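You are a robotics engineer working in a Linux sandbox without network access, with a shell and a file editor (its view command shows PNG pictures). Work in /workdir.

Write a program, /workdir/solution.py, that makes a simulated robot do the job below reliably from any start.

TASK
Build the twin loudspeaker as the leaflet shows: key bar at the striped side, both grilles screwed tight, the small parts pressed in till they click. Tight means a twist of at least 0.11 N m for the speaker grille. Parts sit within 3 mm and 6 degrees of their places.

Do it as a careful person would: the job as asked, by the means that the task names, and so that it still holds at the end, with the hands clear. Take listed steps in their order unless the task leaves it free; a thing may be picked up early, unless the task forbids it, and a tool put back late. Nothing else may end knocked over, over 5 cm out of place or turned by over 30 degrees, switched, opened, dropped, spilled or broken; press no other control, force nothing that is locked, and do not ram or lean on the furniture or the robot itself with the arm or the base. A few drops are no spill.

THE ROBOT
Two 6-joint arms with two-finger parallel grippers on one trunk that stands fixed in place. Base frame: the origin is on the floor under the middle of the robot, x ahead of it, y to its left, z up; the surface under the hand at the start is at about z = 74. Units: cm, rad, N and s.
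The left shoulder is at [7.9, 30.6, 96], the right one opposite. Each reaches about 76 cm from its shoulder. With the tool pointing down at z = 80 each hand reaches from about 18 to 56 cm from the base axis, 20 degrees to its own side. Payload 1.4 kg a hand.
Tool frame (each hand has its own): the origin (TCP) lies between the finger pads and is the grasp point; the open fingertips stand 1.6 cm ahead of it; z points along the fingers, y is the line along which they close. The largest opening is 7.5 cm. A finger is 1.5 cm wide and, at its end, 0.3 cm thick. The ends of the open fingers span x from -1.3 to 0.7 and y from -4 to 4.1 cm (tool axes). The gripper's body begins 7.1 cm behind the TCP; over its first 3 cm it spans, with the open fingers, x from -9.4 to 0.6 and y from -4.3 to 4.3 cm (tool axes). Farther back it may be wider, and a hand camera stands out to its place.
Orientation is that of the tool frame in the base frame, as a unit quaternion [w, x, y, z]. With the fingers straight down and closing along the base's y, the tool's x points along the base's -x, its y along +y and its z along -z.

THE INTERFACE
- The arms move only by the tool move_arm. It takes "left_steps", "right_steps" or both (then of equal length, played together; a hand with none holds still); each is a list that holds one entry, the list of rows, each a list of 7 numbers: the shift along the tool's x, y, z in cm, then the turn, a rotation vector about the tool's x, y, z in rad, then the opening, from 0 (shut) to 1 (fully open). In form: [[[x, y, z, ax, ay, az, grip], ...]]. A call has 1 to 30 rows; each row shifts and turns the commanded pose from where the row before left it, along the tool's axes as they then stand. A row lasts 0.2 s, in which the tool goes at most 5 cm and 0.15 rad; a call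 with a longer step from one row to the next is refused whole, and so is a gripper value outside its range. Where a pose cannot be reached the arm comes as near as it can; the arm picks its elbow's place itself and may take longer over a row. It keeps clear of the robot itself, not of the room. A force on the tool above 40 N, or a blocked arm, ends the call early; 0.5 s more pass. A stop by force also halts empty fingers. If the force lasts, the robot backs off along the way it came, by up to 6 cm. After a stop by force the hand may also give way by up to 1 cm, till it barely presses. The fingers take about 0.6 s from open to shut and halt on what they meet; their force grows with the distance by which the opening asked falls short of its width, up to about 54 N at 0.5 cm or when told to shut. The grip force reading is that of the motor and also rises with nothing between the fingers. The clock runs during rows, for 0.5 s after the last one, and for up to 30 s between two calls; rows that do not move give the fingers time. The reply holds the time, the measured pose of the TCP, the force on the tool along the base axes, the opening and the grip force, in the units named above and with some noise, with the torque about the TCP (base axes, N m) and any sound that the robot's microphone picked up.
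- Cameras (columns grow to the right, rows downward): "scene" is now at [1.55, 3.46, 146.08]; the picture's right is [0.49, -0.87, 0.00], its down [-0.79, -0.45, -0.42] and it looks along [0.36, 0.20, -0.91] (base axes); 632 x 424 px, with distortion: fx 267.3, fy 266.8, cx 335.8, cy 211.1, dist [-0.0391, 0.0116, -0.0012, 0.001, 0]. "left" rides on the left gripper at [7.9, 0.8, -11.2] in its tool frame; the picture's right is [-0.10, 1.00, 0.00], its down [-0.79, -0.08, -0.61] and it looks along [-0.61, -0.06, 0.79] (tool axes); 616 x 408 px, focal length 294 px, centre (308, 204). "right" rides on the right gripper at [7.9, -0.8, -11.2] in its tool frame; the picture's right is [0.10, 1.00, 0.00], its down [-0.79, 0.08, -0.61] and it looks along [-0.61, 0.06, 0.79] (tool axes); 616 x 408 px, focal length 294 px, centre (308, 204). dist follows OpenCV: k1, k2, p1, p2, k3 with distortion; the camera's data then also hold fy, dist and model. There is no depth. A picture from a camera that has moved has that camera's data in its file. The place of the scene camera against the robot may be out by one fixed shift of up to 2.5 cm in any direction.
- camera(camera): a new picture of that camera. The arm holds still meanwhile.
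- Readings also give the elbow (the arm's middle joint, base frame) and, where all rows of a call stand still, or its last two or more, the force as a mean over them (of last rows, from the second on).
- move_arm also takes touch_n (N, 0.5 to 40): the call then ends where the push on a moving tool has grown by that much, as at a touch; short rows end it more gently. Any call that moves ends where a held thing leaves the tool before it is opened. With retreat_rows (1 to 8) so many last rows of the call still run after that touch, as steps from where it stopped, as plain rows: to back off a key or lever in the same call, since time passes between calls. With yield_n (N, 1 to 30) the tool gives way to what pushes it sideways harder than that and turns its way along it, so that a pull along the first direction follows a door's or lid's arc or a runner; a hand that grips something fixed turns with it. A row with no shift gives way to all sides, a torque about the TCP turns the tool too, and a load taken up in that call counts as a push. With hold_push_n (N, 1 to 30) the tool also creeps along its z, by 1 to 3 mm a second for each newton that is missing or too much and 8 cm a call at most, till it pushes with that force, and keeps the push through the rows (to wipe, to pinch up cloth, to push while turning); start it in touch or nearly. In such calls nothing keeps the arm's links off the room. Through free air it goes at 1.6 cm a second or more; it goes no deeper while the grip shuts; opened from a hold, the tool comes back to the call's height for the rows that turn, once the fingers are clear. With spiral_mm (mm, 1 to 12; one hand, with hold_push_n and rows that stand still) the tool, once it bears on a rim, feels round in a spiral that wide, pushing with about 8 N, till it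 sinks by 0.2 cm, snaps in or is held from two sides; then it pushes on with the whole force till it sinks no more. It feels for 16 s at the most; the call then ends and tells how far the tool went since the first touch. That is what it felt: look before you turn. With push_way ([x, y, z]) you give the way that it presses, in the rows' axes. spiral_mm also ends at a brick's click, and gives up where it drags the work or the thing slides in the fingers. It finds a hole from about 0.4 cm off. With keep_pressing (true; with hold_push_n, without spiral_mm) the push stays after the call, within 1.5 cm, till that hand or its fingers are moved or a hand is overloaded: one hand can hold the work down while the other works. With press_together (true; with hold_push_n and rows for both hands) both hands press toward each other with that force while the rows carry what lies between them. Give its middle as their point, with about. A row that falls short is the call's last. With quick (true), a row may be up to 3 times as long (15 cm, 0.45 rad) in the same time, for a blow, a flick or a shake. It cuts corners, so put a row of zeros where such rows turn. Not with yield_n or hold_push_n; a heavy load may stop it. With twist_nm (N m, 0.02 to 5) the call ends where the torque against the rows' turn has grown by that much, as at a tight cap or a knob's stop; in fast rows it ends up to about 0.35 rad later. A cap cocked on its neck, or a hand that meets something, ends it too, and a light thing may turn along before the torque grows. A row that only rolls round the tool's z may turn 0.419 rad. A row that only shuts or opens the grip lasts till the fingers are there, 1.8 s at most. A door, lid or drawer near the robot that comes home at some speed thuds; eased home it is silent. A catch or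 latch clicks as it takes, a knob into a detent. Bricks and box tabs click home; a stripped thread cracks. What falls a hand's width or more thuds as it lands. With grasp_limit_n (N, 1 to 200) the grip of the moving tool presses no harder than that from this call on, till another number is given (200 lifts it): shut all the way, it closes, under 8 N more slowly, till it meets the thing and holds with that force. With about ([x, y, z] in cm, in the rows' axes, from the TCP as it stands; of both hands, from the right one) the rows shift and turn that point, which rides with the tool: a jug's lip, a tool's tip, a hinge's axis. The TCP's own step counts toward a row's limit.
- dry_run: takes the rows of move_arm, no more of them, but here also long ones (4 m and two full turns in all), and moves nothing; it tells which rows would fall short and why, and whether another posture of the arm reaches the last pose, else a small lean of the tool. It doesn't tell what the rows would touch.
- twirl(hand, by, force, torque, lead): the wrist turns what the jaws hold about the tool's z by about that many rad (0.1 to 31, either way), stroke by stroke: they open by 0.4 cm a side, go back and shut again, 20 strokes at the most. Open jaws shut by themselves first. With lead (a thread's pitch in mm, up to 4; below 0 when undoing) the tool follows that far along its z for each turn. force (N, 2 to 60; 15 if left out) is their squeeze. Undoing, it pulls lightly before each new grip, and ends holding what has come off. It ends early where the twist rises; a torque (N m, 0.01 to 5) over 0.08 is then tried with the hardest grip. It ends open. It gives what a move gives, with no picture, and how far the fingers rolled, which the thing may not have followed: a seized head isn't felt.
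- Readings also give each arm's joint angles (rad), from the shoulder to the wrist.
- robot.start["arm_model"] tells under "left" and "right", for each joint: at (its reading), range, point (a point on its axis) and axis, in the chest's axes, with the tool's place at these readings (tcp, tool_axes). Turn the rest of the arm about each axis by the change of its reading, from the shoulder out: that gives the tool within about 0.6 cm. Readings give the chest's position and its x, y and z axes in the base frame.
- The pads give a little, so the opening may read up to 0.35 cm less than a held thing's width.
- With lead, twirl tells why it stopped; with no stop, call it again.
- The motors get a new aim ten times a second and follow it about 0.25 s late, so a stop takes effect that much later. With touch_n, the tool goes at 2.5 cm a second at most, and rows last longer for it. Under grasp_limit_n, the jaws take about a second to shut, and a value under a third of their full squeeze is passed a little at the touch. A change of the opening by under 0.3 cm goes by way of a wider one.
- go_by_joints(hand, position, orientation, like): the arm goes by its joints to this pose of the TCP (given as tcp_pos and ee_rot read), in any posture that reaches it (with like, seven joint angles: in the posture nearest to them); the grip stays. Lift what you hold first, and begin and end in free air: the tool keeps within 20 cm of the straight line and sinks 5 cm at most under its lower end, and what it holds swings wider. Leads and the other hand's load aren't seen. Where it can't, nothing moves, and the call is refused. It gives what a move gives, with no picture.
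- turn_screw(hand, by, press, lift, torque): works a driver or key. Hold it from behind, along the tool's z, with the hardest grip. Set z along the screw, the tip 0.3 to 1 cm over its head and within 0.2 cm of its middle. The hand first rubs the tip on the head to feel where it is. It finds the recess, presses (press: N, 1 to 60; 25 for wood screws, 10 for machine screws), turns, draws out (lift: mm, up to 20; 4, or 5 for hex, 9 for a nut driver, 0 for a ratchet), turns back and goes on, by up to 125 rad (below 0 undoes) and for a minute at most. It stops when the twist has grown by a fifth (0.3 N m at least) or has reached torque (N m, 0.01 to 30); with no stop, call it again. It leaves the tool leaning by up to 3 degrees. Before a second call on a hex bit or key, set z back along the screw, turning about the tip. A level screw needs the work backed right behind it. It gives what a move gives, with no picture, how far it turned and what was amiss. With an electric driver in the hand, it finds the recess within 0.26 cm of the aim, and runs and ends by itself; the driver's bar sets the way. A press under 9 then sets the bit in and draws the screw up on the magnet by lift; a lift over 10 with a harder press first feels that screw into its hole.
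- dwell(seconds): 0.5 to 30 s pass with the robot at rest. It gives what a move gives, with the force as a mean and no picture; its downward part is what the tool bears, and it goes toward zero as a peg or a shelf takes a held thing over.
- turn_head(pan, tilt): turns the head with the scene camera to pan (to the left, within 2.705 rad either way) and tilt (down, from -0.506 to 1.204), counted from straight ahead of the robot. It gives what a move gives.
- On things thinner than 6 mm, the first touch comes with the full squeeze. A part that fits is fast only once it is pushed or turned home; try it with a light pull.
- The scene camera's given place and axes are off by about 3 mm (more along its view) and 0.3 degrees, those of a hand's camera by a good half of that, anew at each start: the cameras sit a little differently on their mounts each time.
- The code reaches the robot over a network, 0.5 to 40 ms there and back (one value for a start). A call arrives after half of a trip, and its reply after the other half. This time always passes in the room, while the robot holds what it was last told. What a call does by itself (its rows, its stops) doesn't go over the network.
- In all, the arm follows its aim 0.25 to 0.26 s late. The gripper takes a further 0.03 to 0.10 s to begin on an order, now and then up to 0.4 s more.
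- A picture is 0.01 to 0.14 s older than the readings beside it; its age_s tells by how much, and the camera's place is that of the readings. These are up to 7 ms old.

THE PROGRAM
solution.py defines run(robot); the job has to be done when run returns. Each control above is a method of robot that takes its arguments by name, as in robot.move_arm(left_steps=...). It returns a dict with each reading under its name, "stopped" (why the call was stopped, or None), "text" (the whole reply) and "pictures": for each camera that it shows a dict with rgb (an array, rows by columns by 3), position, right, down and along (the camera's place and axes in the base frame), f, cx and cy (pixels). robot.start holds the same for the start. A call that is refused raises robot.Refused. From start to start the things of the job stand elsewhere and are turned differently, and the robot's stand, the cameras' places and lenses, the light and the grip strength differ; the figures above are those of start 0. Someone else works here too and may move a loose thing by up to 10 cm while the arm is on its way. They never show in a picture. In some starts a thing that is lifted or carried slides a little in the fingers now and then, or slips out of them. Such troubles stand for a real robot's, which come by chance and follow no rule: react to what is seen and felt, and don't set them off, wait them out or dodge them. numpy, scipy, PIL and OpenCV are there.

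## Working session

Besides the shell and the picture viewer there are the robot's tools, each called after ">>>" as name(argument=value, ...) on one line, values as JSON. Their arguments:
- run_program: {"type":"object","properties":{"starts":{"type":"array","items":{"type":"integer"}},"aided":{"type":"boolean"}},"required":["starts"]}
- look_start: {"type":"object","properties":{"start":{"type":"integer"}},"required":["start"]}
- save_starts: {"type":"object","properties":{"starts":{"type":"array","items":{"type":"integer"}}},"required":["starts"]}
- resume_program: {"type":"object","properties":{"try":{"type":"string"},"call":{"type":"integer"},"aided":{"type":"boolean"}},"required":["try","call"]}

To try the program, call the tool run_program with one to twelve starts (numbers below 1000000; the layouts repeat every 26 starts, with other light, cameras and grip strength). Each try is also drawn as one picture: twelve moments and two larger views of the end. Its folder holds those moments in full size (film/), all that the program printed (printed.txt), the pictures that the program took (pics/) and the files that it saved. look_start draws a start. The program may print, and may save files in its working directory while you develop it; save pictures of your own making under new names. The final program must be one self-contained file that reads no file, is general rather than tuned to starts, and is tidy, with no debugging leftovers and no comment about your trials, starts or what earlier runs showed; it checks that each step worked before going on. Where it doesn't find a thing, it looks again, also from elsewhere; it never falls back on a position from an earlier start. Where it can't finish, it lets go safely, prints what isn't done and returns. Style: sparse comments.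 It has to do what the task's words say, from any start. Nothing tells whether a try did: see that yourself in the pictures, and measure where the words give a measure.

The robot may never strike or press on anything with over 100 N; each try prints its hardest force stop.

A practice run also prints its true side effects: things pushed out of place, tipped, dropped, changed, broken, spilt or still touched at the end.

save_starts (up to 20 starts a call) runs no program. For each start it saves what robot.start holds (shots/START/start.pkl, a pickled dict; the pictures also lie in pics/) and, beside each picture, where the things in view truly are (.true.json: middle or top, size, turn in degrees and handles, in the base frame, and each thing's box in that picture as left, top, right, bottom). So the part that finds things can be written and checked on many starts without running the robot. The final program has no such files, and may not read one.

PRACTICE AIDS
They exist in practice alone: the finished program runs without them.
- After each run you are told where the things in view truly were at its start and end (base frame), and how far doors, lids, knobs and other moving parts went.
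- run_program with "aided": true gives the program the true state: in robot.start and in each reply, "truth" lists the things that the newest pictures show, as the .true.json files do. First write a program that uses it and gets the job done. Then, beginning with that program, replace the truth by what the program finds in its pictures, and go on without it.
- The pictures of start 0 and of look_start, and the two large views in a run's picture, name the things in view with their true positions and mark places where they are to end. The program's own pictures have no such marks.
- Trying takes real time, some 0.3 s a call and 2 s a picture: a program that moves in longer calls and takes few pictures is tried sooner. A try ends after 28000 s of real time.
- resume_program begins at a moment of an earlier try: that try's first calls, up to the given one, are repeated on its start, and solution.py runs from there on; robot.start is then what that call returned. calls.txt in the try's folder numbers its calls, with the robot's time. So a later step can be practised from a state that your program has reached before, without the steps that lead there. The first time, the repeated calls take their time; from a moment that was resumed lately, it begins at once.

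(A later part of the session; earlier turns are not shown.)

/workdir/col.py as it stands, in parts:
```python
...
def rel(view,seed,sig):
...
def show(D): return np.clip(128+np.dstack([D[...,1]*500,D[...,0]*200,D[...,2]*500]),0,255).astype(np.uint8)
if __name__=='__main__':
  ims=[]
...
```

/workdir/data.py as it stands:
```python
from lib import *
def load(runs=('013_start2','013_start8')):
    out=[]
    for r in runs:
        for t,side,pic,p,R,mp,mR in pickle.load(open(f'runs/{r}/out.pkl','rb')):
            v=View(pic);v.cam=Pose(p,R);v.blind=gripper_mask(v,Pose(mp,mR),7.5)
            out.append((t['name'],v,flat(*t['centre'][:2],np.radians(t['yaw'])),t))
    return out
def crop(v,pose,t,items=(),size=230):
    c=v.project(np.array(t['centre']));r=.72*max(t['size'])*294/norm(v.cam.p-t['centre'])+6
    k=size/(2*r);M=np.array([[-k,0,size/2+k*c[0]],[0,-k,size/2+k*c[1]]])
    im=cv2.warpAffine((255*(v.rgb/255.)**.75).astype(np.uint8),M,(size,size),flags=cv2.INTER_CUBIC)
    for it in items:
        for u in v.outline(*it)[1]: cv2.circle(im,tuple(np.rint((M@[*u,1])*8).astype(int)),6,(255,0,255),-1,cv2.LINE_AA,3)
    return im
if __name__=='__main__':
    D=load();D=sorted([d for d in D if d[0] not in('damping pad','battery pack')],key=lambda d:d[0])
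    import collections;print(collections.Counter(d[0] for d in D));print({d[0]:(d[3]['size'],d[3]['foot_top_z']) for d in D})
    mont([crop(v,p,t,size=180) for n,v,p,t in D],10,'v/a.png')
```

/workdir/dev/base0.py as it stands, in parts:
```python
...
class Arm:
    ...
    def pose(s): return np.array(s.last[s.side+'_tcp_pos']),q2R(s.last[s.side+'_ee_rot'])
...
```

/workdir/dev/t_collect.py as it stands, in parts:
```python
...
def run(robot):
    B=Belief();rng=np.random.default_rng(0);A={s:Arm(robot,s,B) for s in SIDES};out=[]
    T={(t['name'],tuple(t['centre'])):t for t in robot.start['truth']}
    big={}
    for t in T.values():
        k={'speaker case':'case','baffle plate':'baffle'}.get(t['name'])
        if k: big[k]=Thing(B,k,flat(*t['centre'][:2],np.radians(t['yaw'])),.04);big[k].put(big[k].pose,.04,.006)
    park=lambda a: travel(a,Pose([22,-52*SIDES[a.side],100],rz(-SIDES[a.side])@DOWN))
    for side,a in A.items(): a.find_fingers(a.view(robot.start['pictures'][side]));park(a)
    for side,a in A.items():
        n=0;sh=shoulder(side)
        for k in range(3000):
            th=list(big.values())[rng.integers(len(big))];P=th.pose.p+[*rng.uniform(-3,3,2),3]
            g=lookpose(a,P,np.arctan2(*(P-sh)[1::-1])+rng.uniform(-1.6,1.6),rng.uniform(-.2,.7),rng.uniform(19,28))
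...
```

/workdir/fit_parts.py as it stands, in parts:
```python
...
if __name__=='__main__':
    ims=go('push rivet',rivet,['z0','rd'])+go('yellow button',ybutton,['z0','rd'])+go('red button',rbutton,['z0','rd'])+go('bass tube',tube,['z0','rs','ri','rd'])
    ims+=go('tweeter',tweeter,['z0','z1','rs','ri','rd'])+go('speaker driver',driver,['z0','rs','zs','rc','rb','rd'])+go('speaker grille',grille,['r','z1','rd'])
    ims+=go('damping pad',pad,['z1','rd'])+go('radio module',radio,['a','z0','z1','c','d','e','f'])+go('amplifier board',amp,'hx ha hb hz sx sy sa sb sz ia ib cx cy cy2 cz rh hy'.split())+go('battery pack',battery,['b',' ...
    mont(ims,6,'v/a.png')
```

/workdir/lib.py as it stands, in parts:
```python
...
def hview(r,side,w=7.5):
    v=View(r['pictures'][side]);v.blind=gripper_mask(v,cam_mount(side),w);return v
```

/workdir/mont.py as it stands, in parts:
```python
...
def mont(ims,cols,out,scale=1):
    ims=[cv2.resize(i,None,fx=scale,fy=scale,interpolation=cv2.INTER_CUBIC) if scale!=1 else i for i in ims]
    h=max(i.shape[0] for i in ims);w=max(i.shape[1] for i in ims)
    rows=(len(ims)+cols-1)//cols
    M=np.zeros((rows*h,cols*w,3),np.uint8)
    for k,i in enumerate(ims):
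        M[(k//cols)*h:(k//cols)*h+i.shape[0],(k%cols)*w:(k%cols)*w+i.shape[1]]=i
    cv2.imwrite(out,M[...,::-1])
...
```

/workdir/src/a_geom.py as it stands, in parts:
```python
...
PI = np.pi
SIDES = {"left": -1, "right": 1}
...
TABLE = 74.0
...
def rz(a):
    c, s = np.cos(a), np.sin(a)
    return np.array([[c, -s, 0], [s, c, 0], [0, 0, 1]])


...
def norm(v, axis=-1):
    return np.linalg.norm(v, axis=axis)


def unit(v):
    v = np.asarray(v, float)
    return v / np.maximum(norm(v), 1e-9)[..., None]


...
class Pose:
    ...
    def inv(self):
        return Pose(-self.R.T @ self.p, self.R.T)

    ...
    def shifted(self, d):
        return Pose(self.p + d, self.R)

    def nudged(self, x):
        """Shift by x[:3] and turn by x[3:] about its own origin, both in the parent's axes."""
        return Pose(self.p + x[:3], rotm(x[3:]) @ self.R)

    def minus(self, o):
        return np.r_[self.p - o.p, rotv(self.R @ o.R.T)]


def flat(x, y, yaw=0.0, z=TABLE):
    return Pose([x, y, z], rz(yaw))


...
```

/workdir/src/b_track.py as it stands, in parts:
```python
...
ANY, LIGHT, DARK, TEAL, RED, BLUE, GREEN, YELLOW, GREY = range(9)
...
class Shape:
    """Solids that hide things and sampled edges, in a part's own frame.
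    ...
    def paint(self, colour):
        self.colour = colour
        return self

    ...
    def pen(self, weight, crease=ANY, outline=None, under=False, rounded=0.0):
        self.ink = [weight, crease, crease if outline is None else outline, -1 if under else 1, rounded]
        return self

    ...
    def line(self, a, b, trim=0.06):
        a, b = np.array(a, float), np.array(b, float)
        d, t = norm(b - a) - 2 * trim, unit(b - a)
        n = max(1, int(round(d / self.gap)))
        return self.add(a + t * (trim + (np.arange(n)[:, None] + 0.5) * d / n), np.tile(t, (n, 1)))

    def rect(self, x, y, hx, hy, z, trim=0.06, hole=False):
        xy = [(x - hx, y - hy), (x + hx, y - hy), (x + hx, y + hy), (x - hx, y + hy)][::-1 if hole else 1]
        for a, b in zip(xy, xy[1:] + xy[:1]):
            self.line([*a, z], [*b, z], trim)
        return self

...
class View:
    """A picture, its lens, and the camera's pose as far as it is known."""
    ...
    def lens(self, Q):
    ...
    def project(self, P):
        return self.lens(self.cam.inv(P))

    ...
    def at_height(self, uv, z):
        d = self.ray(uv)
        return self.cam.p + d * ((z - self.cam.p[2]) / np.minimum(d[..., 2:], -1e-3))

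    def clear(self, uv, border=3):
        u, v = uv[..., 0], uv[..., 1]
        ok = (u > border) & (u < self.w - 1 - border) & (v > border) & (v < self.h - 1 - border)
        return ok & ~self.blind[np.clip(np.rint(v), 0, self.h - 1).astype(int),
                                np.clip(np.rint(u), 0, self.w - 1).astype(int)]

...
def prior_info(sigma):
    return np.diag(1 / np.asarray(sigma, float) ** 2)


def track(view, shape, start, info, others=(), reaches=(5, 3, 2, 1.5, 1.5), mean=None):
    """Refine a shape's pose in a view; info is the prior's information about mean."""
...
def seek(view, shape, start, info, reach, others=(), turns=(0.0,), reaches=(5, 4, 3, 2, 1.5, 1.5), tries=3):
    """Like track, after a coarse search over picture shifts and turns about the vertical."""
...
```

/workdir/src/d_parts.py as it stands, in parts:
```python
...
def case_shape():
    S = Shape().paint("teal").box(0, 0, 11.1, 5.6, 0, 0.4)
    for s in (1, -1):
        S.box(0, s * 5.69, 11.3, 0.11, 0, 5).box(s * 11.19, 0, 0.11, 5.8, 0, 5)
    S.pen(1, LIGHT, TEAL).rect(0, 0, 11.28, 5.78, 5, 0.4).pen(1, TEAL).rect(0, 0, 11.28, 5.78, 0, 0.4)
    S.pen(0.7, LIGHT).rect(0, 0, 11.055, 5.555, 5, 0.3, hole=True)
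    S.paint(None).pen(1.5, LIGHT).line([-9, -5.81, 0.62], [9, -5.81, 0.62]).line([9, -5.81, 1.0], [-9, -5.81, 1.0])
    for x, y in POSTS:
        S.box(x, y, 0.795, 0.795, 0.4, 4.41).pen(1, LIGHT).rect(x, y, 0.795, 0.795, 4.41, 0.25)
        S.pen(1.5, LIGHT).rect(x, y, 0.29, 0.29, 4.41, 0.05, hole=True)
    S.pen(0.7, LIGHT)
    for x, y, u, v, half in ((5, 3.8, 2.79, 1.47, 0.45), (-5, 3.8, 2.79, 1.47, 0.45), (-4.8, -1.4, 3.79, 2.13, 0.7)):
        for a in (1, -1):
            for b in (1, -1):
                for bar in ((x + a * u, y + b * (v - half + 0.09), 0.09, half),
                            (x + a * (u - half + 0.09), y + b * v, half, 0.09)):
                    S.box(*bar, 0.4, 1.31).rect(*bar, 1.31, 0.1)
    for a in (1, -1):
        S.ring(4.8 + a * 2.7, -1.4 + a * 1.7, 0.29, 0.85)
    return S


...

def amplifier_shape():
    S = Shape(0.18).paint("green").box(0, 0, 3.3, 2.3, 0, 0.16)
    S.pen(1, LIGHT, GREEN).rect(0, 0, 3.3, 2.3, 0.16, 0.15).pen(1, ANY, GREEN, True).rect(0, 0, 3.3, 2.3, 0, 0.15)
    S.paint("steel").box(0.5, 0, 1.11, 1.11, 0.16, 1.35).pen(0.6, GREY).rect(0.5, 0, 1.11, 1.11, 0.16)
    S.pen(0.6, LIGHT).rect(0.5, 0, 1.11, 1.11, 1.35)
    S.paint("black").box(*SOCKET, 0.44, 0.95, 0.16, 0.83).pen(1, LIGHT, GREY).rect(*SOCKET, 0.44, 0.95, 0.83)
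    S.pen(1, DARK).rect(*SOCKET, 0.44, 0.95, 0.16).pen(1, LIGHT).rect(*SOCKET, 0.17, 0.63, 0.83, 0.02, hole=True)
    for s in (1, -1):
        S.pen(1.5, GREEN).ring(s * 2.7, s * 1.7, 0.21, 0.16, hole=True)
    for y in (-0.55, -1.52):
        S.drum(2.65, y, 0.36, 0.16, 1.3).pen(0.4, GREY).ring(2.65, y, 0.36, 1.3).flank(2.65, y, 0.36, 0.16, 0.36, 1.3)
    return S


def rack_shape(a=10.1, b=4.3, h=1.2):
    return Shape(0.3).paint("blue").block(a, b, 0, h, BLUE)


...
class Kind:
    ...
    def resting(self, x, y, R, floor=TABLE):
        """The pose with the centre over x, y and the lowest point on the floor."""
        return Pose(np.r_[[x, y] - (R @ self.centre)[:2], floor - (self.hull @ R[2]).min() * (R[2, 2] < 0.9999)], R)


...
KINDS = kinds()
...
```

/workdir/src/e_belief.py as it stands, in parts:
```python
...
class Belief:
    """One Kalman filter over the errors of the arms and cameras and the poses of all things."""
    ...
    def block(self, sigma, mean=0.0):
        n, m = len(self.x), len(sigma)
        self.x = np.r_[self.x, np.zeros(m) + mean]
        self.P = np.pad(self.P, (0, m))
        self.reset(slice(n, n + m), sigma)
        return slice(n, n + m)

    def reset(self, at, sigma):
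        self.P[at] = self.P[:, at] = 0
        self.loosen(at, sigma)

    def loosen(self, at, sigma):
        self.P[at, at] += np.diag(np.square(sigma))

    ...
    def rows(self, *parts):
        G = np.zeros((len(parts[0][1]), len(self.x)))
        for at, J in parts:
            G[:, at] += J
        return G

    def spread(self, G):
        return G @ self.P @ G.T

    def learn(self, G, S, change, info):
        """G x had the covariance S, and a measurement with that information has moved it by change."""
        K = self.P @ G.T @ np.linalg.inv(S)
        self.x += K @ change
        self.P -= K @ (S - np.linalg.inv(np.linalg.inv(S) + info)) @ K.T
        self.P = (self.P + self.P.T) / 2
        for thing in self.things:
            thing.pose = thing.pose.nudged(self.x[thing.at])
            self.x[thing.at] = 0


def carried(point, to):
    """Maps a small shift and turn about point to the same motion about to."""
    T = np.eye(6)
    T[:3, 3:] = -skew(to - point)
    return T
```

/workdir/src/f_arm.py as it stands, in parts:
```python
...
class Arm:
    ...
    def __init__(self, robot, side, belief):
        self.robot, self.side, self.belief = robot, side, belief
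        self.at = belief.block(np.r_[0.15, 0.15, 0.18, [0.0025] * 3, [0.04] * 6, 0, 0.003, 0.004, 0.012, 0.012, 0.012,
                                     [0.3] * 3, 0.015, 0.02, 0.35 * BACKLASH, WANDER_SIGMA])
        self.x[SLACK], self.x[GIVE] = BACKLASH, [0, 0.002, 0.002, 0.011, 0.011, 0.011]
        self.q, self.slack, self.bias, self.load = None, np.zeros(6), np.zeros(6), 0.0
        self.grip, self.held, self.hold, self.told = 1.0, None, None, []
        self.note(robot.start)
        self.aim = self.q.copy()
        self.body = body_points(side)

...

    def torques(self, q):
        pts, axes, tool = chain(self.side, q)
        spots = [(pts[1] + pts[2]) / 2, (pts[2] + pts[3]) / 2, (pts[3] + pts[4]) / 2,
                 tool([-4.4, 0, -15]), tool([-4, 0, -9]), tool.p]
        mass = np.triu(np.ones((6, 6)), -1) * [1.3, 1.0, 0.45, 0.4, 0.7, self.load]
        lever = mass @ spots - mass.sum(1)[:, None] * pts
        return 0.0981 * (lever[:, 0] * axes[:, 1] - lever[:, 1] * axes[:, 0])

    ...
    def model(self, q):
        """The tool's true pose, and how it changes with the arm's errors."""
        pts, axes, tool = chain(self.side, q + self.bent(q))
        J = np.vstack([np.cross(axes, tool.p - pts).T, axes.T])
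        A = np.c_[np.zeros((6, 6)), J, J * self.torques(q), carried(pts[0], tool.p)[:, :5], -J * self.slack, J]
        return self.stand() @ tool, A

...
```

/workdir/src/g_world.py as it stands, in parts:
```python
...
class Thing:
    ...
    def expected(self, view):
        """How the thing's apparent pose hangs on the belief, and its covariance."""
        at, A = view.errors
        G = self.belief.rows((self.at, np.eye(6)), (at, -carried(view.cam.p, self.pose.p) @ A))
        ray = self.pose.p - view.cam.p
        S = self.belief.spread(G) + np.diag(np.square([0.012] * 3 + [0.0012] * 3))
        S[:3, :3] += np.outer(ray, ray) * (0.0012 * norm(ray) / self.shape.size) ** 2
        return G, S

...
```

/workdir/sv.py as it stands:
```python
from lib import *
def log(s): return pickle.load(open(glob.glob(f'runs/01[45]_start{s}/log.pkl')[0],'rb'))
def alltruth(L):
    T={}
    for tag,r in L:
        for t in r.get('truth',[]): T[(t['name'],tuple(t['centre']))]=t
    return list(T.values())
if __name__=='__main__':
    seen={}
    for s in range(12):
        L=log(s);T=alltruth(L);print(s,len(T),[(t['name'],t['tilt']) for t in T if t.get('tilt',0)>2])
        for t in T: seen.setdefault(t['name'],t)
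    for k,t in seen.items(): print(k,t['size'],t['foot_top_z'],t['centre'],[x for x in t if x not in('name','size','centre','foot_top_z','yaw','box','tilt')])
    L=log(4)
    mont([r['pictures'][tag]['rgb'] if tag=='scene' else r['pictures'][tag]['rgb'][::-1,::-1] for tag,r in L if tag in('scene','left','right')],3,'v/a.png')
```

View /workdir/v/a.png

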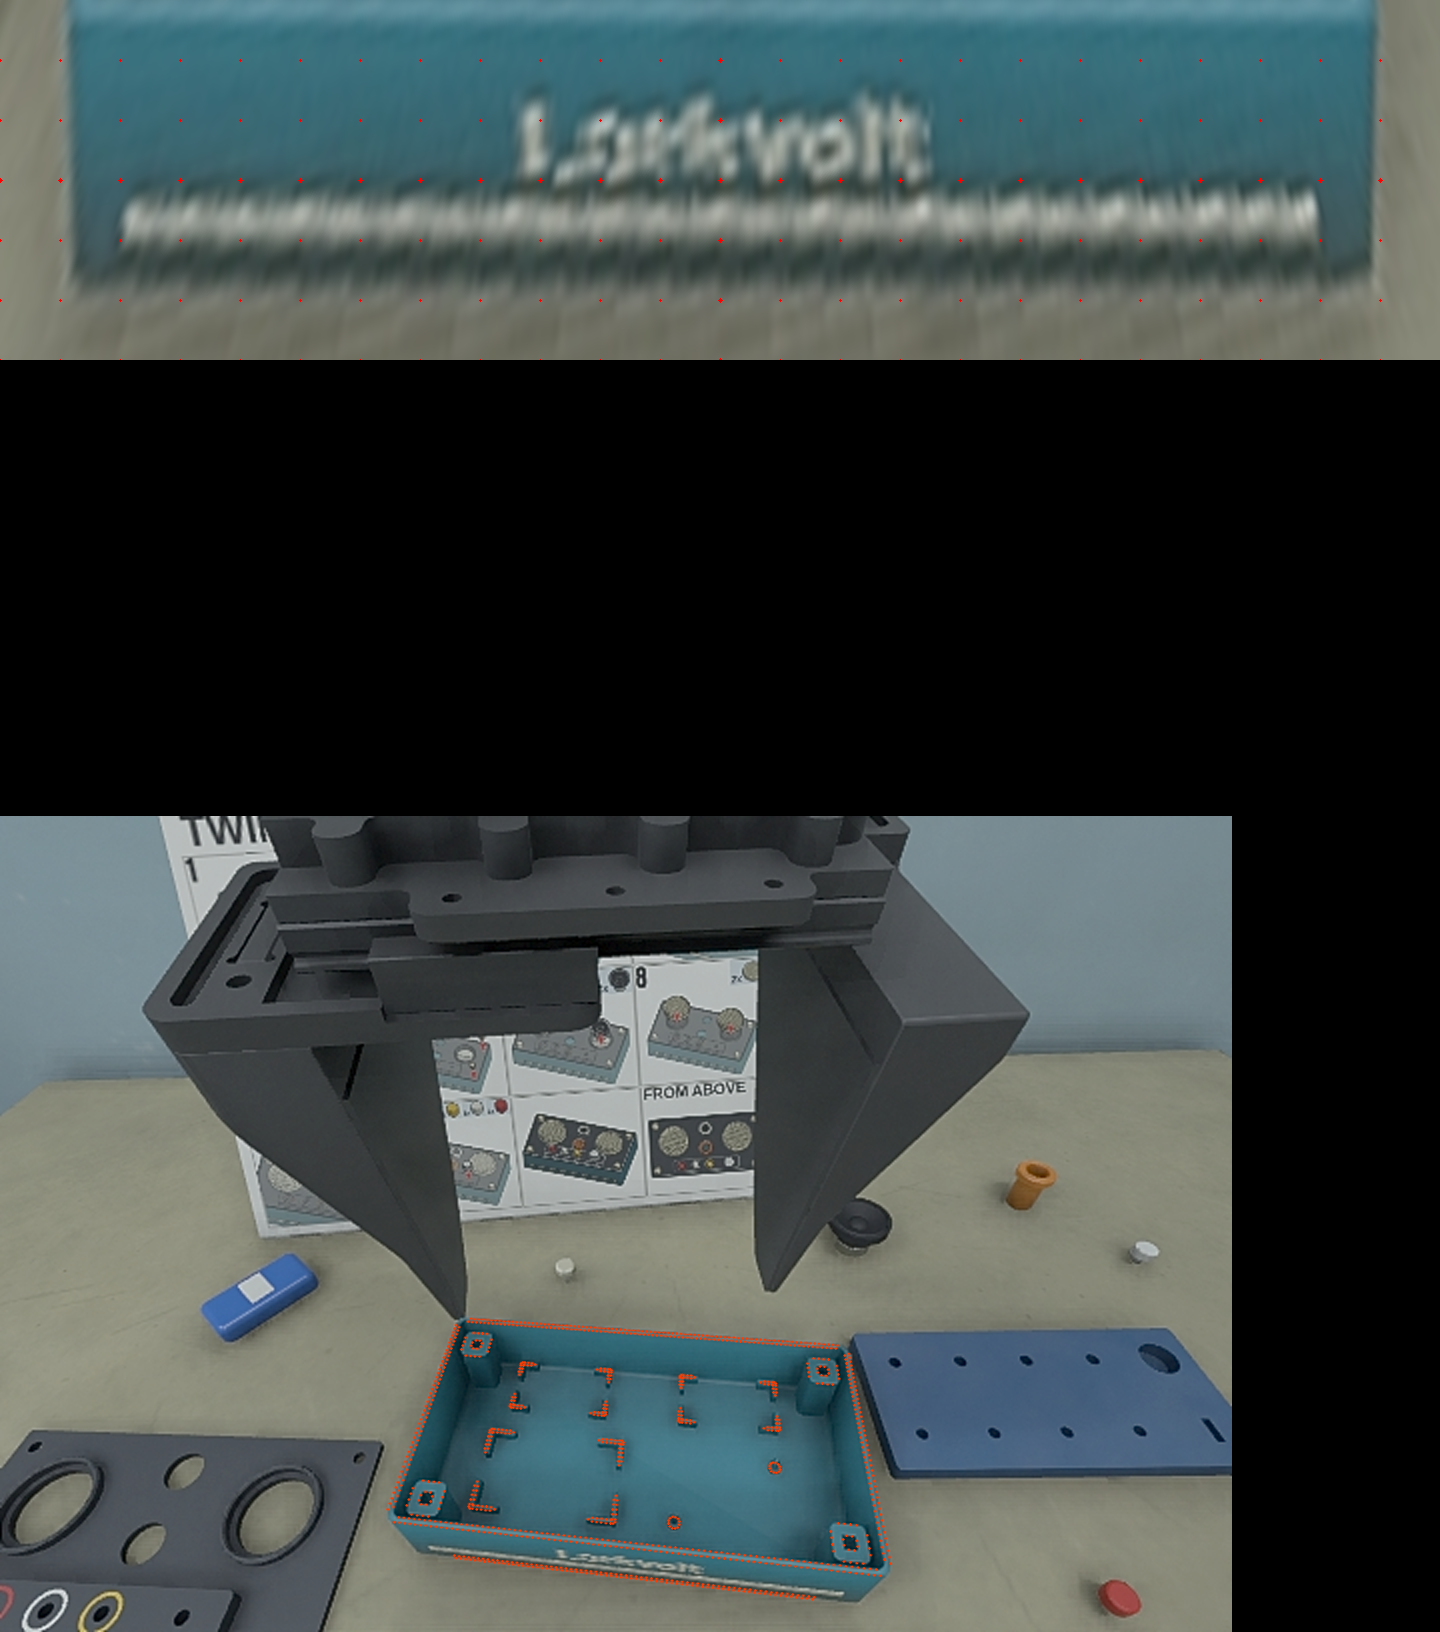

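```bash
cd /workdir; python - <<'EOF'
s=open('src/d_parts.py').read()
s=s.replace('''    S.paint(None).pen(1.5, LIGHT).line([-9, -5.81, 0.62], [9, -5.81, 0.62]).line([9, -5.81, 1.0], [-9, -5.81, 1.0])
''','''    S.paint(None)
''').replace('''.rect(0, 0, 11.28, 5.78, 5, 0.4).pen(1, TEAL).rect(0, 0, 11.28, 5.78, 0, 0.4)''','''.rect(0, 0, 11.28, 5.78, 5, 0.4)''')
open('src/d_parts.py','w').write(s)
EOF
cat > col2.py <<'EOF'
from data import *
from col import rel,tints
from sv import log,alltruth
import collections
NAME={'push rivet':'rivet','speaker grille':'grille','speaker driver':'driver','bass tube':'tube','radio module':'radio','amplifier board':'amplifier','tweeter':'tweeter','red button':'red','yellow button':'yellow','white button':'white','damping pad':'pad','battery pack':'battery','speaker case':'case','baffle plate':'baffle'}
def lumps(v,K,pose):
    im=np.zeros((v.h,v.w),np.uint8);P=sorted(K.paints)
    for L,c in K.shape.lumps: cv2.fillConvexPoly(im,cv2.convexHull(np.rint(v.project(pose(L))*8).astype(np.int32)),P.index(c)+1,shift=3)
    return {c:(cv2.erode((im==i+1).astype(np.uint8),np.ones((3,3)))>0)&~v.blind for i,c in enumerate(P)}
if __name__=='__main__':
  S=collections.defaultdict(list)
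  def add(v,D,k,pose):
    for c,m in lumps(v,KINDS[k],pose).items():
        if m.sum()>4: S[(c,k)].append(D[m][np.random.randint(m.sum(),size=200)])
  for n,v,p,t in load():
    k=NAME[n];f=seek(v,KINDS[k].shape,p,prior_info([.2,.2,.12,.004,.004,.02]),12)
    if f.match<.5: continue
    uv=np.dstack(np.meshgrid(np.arange(v.w),np.arange(v.h)));P=v.at_height(uv,74)
    add(v,rel(v,(norm(P-p.p)<7)&~v.blind,40),k,f.pose)
  for s in range(12):
    L=log(s);T=alltruth(L)
    for side,r in L:
        if side not in SIDES: continue
        v=hview(r,side);uv=np.dstack(np.meshgrid(np.arange(v.w),np.arange(v.h)));P=v.at_height(uv,74)
        seed=(P[...,0]>28)&(P[...,0]<65)&(np.abs(P[...,1])<45)&~v.blind
        if seed.sum()<20000: continue
        D=rel(v,seed,25)
        for t in T:
            k=NAME[t['name']];p=flat(*t['centre'][:2],np.radians(t['yaw']))
            if not v.clear(v.project(p.p),30) or norm(p.p-v.cam.p)>55 or k in('rivet','white'): continue
            f=seek(v,KINDS[k].shape,p,prior_info([2,2,.3,.02,.02,.05]),25,turns=(-.06,0,.06) if k in('case','baffle') else (0,))
            if f.match>.6: add(v,D,k,f.pose)
  for k in sorted(S):
    X=np.concatenate(S[k]);print(k,len(S[k]),*[np.percentile(X[:,i],[5,25,50,75,95]) for i in range(3)])
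EOF
python col2.py
python - <<'EOF'
from sv import *
from col import rel
def at(s,side,k,pts):
    r=[r for tag,r in log(s) if tag==side][k];v=hview(r,side)
    uv=np.dstack(np.meshgrid(np.arange(v.w),np.arange(v.h)));P=v.at_height(uv,74)
    D=rel(v,(P[...,0]>30)&(P[...,0]<65)&(np.abs(P[...,1])<35)&~v.blind,25)[::-1,::-1]
    for n,(x,y) in pts.items(): print(s,n,D[y-1:y+2,x-1:x+2].mean((0,1)))
at(0,'left',1,dict(white=(1205-632,217),rivet=(914-632,226),rack=(1150-632,290),leaf=(1000-632,170)))
at(0,'right',2,dict(white=(1562-1264,167),knob=(1387-1264,261),kside=(1393-1264,270),rivet=(1606-1264,292),rack=(1430-1264,185)))
at(4,'right',2,dict(white=(1541-1264,668-424),knob=(1563-1264,750-424),rivet=(1816-1264,711-424),rack=(1620-1264,640-424)))
at(6,'right',2,dict(white=(1511-1264,1175-848),knob=(1600-1264,1167-848),rivet=(1538-1264,1229-848),rack=(1750-1264,1150-848)))
EOF
```

```text
('black', 'amplifier') 9 [-1.97 -1.5  -1.06 -0.87 -0.31] [-0.67 -0.3  -0.16 -0.08  0.56] [-0.1   0.12  0.22  0.32  0.51]
('black', 'driver') 62 [-1.53 -1.23 -1.09 -0.95 -0.78] [-0.09 -0.07 -0.06 -0.04 -0.03] [0.1  0.21 0.23 0.24 0.26]
('black', 'tweeter') 22 [-1.13 -0.97 -0.82 -0.66 -0.52] [-0.14 -0.1  -0.08 -0.06 -0.05] [0.19 0.22 0.23 0.24 0.25]
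('blue', 'battery') 25 [-0.81 -0.35 -0.26 -0.18  0.1 ] [-0.67 -0.64 -0.58 -0.46 -0.25] [0.53 0.72 0.77 0.8  0.81]
('cream', 'grille') 56 [-0.28  0.12  0.25  0.36  0.47] [-0.03 -0.02 -0.02 -0.01 -0.  ] [0.01 0.05 0.07 0.08 0.09]
('cream', 'rivet') 14 [-0.44  0.16  0.34  0.44  0.49] [-0.02 -0.02 -0.01 -0.01  0.01] [-0.01  0.04  0.07  0.08  0.09]
('foam', 'pad') 56 [-0.45 -0.17  0.29  0.33  0.45] [-0.04 -0.03 -0.03 -0.02 -0.01] [0.05 0.11 0.14 0.15 0.16]
('green', 'amplifier') 9 [-0.96 -0.82 -0.73 -0.56  0.11] [-1.02 -0.86 -0.7  -0.45  0.23] [-0.36 -0.27 -0.23 -0.17 -0.02]
('orange', 'tube') 20 [-1.41 -0.91 -0.69 -0.29 -0.06] [0.3  0.41 0.45 0.49 0.67] [-1.06 -0.64 -0.53 -0.43 -0.22]
('red', 'radio') 27 [-1.22 -1.06 -0.9  -0.71 -0.41] [0.51 0.7  0.84 0.95 1.11] [-0.03  0.02  0.05  0.08  0.14]
('red', 'red') 8 [-1.1  -0.67 -0.47 -0.42 -0.32] [0.68 0.87 0.95 1.01 1.07] [-0.05  0.04  0.1   0.13  0.14]
('slate', 'baffle') 22 [-1.15 -0.67 -0.57 -0.45 -0.04] [-0.11 -0.09 -0.08 -0.06  0.44] [-0.03  0.21  0.25  0.27  0.28]
('steel', 'amplifier') 9 [-0.79 -0.4  -0.1   0.08  0.4 ] [-0.32 -0.13 -0.09 -0.07  0.58] [-0.13  0.13  0.2   0.21  0.22]
('steel', 'driver') 44 [-1.09 -0.96 -0.84 -0.69 -0.48] [-0.06 -0.02 -0.01 -0.    0.01] [-0.05 -0.03 -0.01  0.01  0.07]
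('steel', 'radio') 27 [-0.15 -0.03  0.07  0.16  0.29] [-0.1  -0.08 -0.05  0.02  0.13] [0.17 0.18 0.18 0.19 0.19]
('steel', 'tweeter') 22 [-0.67 -0.39 -0.11  0.07  0.4 ] [-0.1  -0.07 -0.04 -0.02  0.  ] [-0.03  0.03  0.14  0.17  0.19]
('teal', 'case') 34 [-1.04 -0.64 -0.47 -0.33 -0.14] [-0.96 -0.86 -0.8  -0.69 -0.12] [0.11 0.3  0.32 0.33 0.35]
('white', 'battery') 25 [0.43 0.47 0.52 0.59 0.67] [-0.07 -0.05 -0.04 -0.04 -0.  ] [0.16 0.17 0.18 0.21 0.27]
('yellow', 'yellow') 2 [-0.7  -0.21 -0.12 -0.08 -0.05] [0.12 0.12 0.13 0.14 0.15] [-1.07 -0.95 -0.93 -0.87 -0.68]
0 white [ 0.45 -0.03  0.18]
0 rivet [ 0.38 -0.01  0.08]
0 rack [-0.36 -0.39  0.51]
0 leaf [-0.61 -0.05  0.2 ]
0 white [ 0.45 -0.04  0.18]
0 knob [ 0.51 -0.06  0.23]
0 kside [-0.29 -0.01  0.01]
0 rivet [ 0.39 -0.02  0.08]
0 rack [-0.3  -0.37  0.52]
4 white [ 0.43 -0.04  0.18]
4 knob [ 0.39 -0.07  0.21]
4 rivet [ 0.41 -0.01  0.09]
4 rack [-0.27 -0.37  0.52]
6 white [ 0.52 -0.04  0.18]
6 knob [ 0.45 -0.07  0.21]
6 rivet [ 0.44 -0.01  0.08]
6 rack [-0.27 -0.34  0.5 ]
```

```bash
cd /workdir; python - <<'EOF'
s=open('src/e_belief.py').read()
a=s.index('    def learn(');b=s.index('def carried')
s=s[:a]+'''    def redefine(self, at, G):
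        """From now on the states at stand for G x."""
        self.P[at] = G @ self.P
        self.P[:, at] = self.P @ G.T

    def know(self, G, change, sigma):
        """G x is found to be off by change, give or take sigma."""
        K = self.P @ G.T @ np.linalg.inv(self.spread(G) + np.diag(np.square(sigma)))
        self.update(K @ change, K @ G @ self.P)

    def learn(self, G, S, change, info):
        """G x had the covariance S, and a measurement with that information has moved it by change."""
        K = self.P @ G.T @ np.linalg.inv(S)
        self.update(K @ change, K @ (S - np.linalg.inv(np.linalg.inv(S) + info)) @ K.T)

    def update(self, step, gain):
        self.x += step
        self.P -= (gain + gain.T) / 2
        for thing in self.things:
            thing.local = thing.local.nudged(self.x[thing.at])
            self.x[thing.at] = 0


'''+s[b:]
open('src/e_belief.py','w').write(s)
s=open('src/f_arm.py').read()
s=s.replace('''    def torques(self, q):''','''    pose = tool

    def errors(self):
        return self.belief.rows((self.at, self.model(self.q)[1]))

    def torques(self, q):''')
s=s.replace("self.grip, self.held, self.hold, self.told = 1.0, None, None, []","self.grip, self.held, self.told = 1.0, None, []")
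open('src/f_arm.py','w').write(s)
s=open('src/d_parts.py').read()
s=s.replace('Shape(0.3).paint("blue").block(a','Shape(0.3).paint("navy").block(a')
open('src/d_parts.py','w').write(s)
EOF
rm src/g_world.py
cat > src/g_things.py <<'EOF'


# ---------------------------------------------------------------- the head and the things

class Head:
    def __init__(self, robot, belief):
        self.robot, self.belief = robot, belief
        self.at = belief.block([1.2, 1.2, 1.2, 0.006, 0.006, 0.006])

    def view(self, pic=None):
        view = View(pic or self.robot.camera(camera="scene")["pictures"]["scene"])
        view.owner = self
        self.place_camera(view)
        return view

    def place_camera(self, view):
        view.cam, view.errors = view.told.nudged(self.belief.x[self.at]), (self.at, np.eye(6))


class Thing:
    """Its pose is kept against its parent: the room, a hand or another thing."""

    def __init__(self, belief, name, pose, spread):
        self.belief, self.name, self.kind = belief, name, KINDS[name]
        self.shape, self.sure, self.fitted = self.kind.shape, False, False
        self.at = belief.block(np.ones(6))
        self.put(pose, spread)
        belief.things.append(self)

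    def __repr__(self):
        return "%s at %.1f, %.1f" % (self.name, *self.centre[:2])

    def put(self, pose, spread, turn=None):
        self.parent, self.local = None, pose
        lean = 0.001 if pose.tilt < 0.01 else 0.04
        turn = turn or min(spread / self.kind.radius, 0.15) * (1 if self.kind.period or lean > 0.01 else 0.05)
        self.belief.reset(self.at, [spread, spread, 0.01 + lean, lean, lean, turn])

    def stir(self, shift, turn, rise=0.0, lean=0.0):
        self.belief.loosen(self.at, [shift, shift, rise, lean, lean, turn])

    @property
    def pose(self):
        return self.local if self.parent is None else self.parent.pose @ self.local

    @property
    def centre(self):
        return self.pose(self.kind.centre)

    def errors(self):
        if self.parent is None:
            return self.belief.rows((self.at, np.eye(6)))
        base = self.parent.pose
        return self.belief.rows((self.at, np.kron(np.eye(2), base.R))) \
            + carried(base.p, base(self.local.p)) @ self.parent.errors()

    def attach(self, parent):
        pose, G = self.pose, self.errors()
        if parent is not None:
            base = parent.pose
            G = np.kron(np.eye(2), base.R.T) @ (G - carried(base.p, pose.p) @ parent.errors())
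            pose = base.inv @ pose
        self.belief.redefine(self.at, G)
        self.parent, self.local = parent, pose

    def expected(self, view):
        """How the thing's apparent pose hangs on the belief, and its covariance."""
        at, A = view.errors
        p = self.pose.p
        G = self.errors() - self.belief.rows((at, carried(view.cam.p, p) @ A))
        ray = p - view.cam.p
        S = self.belief.spread(G) + np.diag(np.square([0.012] * 3 + [0.0012 + 0.025 / self.kind.size ** 2] * 3))
        S[:3, :3] += np.outer(ray, ray) * (0.0012 * norm(ray) / self.kind.size) ** 2
        return G, S

    def sight(self, view, others=(), least=0.45, wider=1.0):
        """Find it in a view near where it is expected."""
        G, S = self.expected(view)
        pose, size = self.pose, self.kind.size
        across = np.linalg.svd([pose.p - view.cam.p])[2][1:]
        reach = 3 * wider * np.sqrt(np.linalg.eigvalsh(across @ S[:3, :3] @ across.T)[-1]) * view.f[0] / norm(pose.p - view.cam.p)
        info = np.linalg.inv(S * wider ** 2)
        if reach < 3.5:
            fit = track(view, self.shape, pose, info, others, (3, 2, 1.5, 1.5))
        else:
            steps = min(int(2 * wider * np.sqrt(S[5, 5]) * size / 1.2), 4)
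            fit = seek(view, self.shape, pose, info, min(reach, 70), others, np.arange(-steps, steps + 1) * 1.2 / size)
        change = fit.pose.minus(pose)
        fit.surprise = change @ np.linalg.solve(S, change)
        fit.good = fit.match > least and fit.surprise < 40 * wider ** 2 and fit.count > 5
        return fit

    def accept(self, view, fit):
        G, S = self.expected(view)
        self.belief.learn(G, S, fit.pose.minus(self.pose), fit.info)
        view.owner.place_camera(view)
EOF
cat > src/h_find.py <<'EOF'


# ---------------------------------------------------------------- telling things from the table
# Colours are logarithmic and taken against the table's: brightness from and to, red and blue tint,
# the least and most of that tint, and its scatter.

PAINTS = {
    "teal": (-1.3, 0.1, -0.82, 0.32, 0.5, 1.3, 0.09), "navy": (-1.0, -0.1, -0.37, 0.51, 0.6, 1.2, 0.06),
    "blue": (-0.9, 0.15, -0.62, 0.78, 0.6, 1.15, 0.08), "slate": (-1.3, -0.3, -0.08, 0.25, 0.6, 1.2, 0.04),
    "black": (-2.5, -0.6, -0.07, 0.23, 0.3, 1.4, 0.06), "red": (-1.3, -0.15, 0.9, 0.07, 0.3, 1.3, 0.08),
    "orange": (-1.5, 0.05, 0.45, -0.55, 0.4, 1.7, 0.1), "yellow": (-0.8, 0.15, 0.13, -0.93, 0.3, 1.25, 0.08),
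    "green": (-1.2, -0.2, -0.75, -0.24, 0.4, 1.4, 0.1), "cream": (-0.5, 0.6, -0.015, 0.08, None, 1.2, 0.017),
    "foam": (-0.55, 0.55, -0.03, 0.14, None, 1.15, 0.02), "white": (-0.4, 0.75, -0.04, 0.18, None, 1.1, 0.02),
    "silver": (-0.6, 0.7, -0.065, 0.21, None, 1.15, 0.025), "steel": (-1.15, 0.45, -0.07, 0.19, 0.0, 1.15, 0.035),
}


def fill(image, uv, value=1):
    cv2.fillConvexPoly(image, cv2.convexHull(np.rint(np.clip(uv, -3000, 3000) * 8).astype(np.int32)), value, shift=3)
    return image


def grown(mask, by):
    return cv2.dilate(mask.astype(np.uint8), cv2.getStructuringElement(cv2.MORPH_ELLIPSE, (2 * by + 1,) * 2)) > 0


def ramp(x, lo, hi):
    return np.clip((x - lo) / (hi - lo), 0, 1)


def silhouette(view, kind, pose):
    mask = np.zeros((view.h, view.w), np.uint8)
    for P, _ in kind.shape.lumps:
        Q = view.cam.inv(pose(P))
        if Q[:, 2].max() > 1:
            fill(mask, view.lens(Q))
    return mask > 0


class Colours:
    """A view's colours against those of the table around."""

    def __init__(self, view, seed):
        L = np.log(view.soft + 6)
        F = np.dstack([L.mean(2), L[..., 0] - L[..., 1], L[..., 2] - L[..., 1]])
        warm = seed & (F[..., 2] < -0.06) & (np.abs(F[..., 1]) < 0.15)
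        usual = np.median(F[warm], 0) if warm.sum() > 300 else np.array([4.8, 0.0, -0.19])
        D, limits = F - usual, (0.08, -0.6, 0.6)
        for _ in range(2):
            bare = (norm(D[..., 1:]) < limits[0]) & (D[..., 0] > limits[1]) & (D[..., 0] < limits[2]) & ~view.blind
            sums = cv2.resize(np.dstack([F * bare[..., None], bare]).astype(np.float32), None, fx=0.25, fy=0.25,
                              interpolation=cv2.INTER_AREA)
            sums = cv2.GaussianBlur(sums, (0, 0), 3 if view.dist is not None else 7) + 1e-3 * np.r_[usual, 1].astype(np.float32)
            D, limits = F - cv2.resize(sums[..., :3] / sums[..., 3:], F.shape[1::-1]), (0.045, -0.25, 0.1)
        self.D = D
        tint, light = norm(D[..., 1:]), D[..., 0]
        self.fore = np.max([ramp(tint + 0.04 * np.minimum(light, 0), 0.05, 0.1), ramp(-light, 0.8, 1.1),
                            ramp(light, 0.1, 0.22) * ramp(D[..., 2], 0.01, 0.035)], 0)

    def fits(self, paint, window=np.s_[:, :]):
        lo, hi, red, blue, least, most, scatter = PAINTS[paint]
        light, tint, way = self.D[window][..., 0], self.D[window][..., 1:], np.array([red, blue], np.float32)
        share = np.clip(tint @ way / (way @ way), np.clip(1.9 * light, 0, 0.85) if least is None else least, most)
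        off = norm(tint - share[..., None] * way) / scatter
        return np.exp(-0.5 * (off ** 2 + ((light - np.clip(light, lo, hi)) / 0.12) ** 2))

    def worth(self, paint, window):
        fit, fore = self.fits(paint, window), self.fore[window]
        return (fore * (1.25 * fit - 0.25) + (1 - fore) * (0.9 * fit - 1)).astype(np.float32)


class Guess:
    def __init__(self, name, pose, score, share):
        self.name, self.pose, self.score, self.share, self.match = name, pose, score, share, 0.0

    @property
    def value(self):
        return self.score * (0.3 + self.match)


class Patch:
    """A part of a view in which to try out what stands there."""

    def __init__(self, view, colours, middle, half, hidden):
        self.view, self.colours, self.middle = view, colours, np.asarray(middle, float)
        self.corner = np.rint(self.middle).astype(int) - half
        self.size = 2 * half + 1
        lo, hi = np.clip(self.corner, 0, [view.w, view.h]), np.clip(self.corner + self.size, 0, [view.w, view.h])
        self.window = np.s_[lo[1]:hi[1], lo[0]:hi[0]]
        self.inner = np.s_[lo[1] - self.corner[1]:hi[1] - self.corner[1], lo[0] - self.corner[0]:hi[0] - self.corner[0]]
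        self.open = self.padded(~hidden[self.window])
        self.maps = {}

    def padded(self, image):
        out = np.zeros((self.size, self.size), np.float32)
        out[self.inner] = image
        return out

    def worth(self, paint):
        if paint not in self.maps:
            self.maps[paint] = self.padded(self.colours.worth(paint, self.window)) * self.open
        return self.maps[paint]

    def render(self, kind, pose):
        image, paints = np.zeros((self.size, self.size), np.uint8), sorted(kind.paints)
        order = 1 if pose.inv(self.view.cam.p)[2] > kind.centre[2] else -1
        for P, paint in kind.shape.lumps[::order]:
            uv = self.view.project(pose(P)) - self.corner
            fill(image, uv - 0.4 * unit(uv - uv.mean(0)), paints.index(paint) + 1)
        return [(paint, (image == i + 1).astype(np.float32)) for i, paint in enumerate(paints)]

    def judge(self, name, pose, slide=0):
        """How much of the picture's colour it explains, at its best shift within slide pixels."""
        layers = self.render(KINDS[name], pose)
        inner = np.s_[slide:self.size - slide, slide:self.size - slide]
        total = sum(cv2.matchTemplate(self.worth(paint), mask[inner], cv2.TM_CCORR) for paint, mask in layers)
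        v, u = np.unravel_index(total.argmax(), total.shape)
        centre = pose(KINDS[name].centre)
        pose = pose.shifted(self.view.at_height(self.view.project(centre) + [u - slide, v - slide], centre[2]) - centre)
        whole = sum(mask for _, mask in layers)
        seen = (whole[inner] * self.open[v:v + self.size - 2 * slide, u:u + self.size - 2 * slide]).sum()
        guess = Guess(name, pose, total[v, u], total[v, u] / max(seen, 1))
        guess.seen = seen / max(whole.sum(), 1)
        return guess

    def guesses(self, name, slide, toppled, floor):
        kind, out = KINDS[name], []
        for R in kind.rests[1:] if toppled else kind.rests[:1]:
            level = abs(R[2, 2]) > 0.999
            span = kind.period if level else 2 * PI
            for yaw in np.arange(0, max(span, 0.1), PI / (16 if kind.size > 10 else 8)):
                high = kind.resting(0, 0, R, floor)(kind.centre)[2]
                out.append(self.judge(name, kind.resting(*self.view.at_height(self.middle, high)[:2], rz(yaw) @ R, floor), slide))
        return out

    def refine(self, guess, others):
        kind = KINDS[guess.name]
        lean = 0.002 if guess.pose.tilt < 0.01 else 0.15
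        turn = 0.25 if kind.period or lean > 0.01 else 0.01
        fit = track(self.view, kind.shape, guess.pose, prior_info([0.5, 0.5, 0.06 + lean, lean, lean, turn]), others,
                    (5, 4, 3, 2, 1.5, 1.5) if self.size > 60 else (3, 2, 1.5, 1.5))
        guess = self.judge(guess.name, fit.pose)
        guess.match, guess.fit = fit.match, fit
        return guess


def identify(view, colours, blob, hidden, names, others=(), topple=True, floor=TABLE):
    """The likeliest thing behind a blob of pixels, or None."""
    v, u = np.nonzero(blob)
    middle = np.array([u.mean(), v.mean()])
    scale = view.f[0] / (view.cam.inv(view.at_height(middle, floor + 1))[2])
    area = len(u) / scale ** 2
    shares = {paint: colours.fits(paint, (v, u)).mean() for paint in PAINTS}
    names = [name for name in names if area > 0.03 * KINDS[name].radius ** 2
             and max(shares[paint] for paint in KINDS[name].paints) > 0.15]
    if not names:
        return None
    slide = int(min(max(np.ptp(u), np.ptp(v)) / 2, 45) + 3)
    patches = {name: Patch(view, colours, middle, int(1.25 * KINDS[name].radius * scale) + slide + 2, hidden) for name in names}
    best = None
    for toppled in (False, True)[:1 + topple]:
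        found = sorted((g for name in names for g in patches[name].guesses(name, slide, toppled, floor)), key=lambda g: -g.score)
        for guess in found[:8 if toppled else 4]:
            if guess.score > max(0.7 * found[0].score, 0.6 * best.score if best else 0):
                guess = patches[guess.name].refine(guess, others)
                if best is None or guess.value > best.value * (1.08 if toppled and best.pose.tilt < 0.01 else 1):
                    best = guess
        if best and best.match > 0.7 and best.score > 0.65 * len(u):
            break
    return best
EOF
cat > f1.py <<'EOF'
from sv import *
from col2 import NAME
from scipy.spatial import ConvexHull
def scene(s,k=2):
    L=log(s);B=Belief();H=Head(None,B);v=H.view([r for tag,r in L if tag=='scene'][k]['pictures']['scene'])
    uv=np.dstack(np.meshgrid(np.arange(v.w),np.arange(v.h)));P=v.at_height(uv,74)
    C=Colours(v,(P[...,0]>30)&(P[...,0]<65)&(np.abs(P[...,1])<35))
    return L,B,v,P,C
if __name__=='__main__':
  ims=[]
  for s in (0,3,5,9):
    L,B,v,P,C=scene(s)
    ims.append(np.dstack([C.fore*255,C.fits('white')*C.fore*255,(C.fits('slate'))*255]).astype(np.uint8))
  mont(ims,2,'v/a.png',1.5)
EOF
python f1.py
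```

```text
(no output)
```

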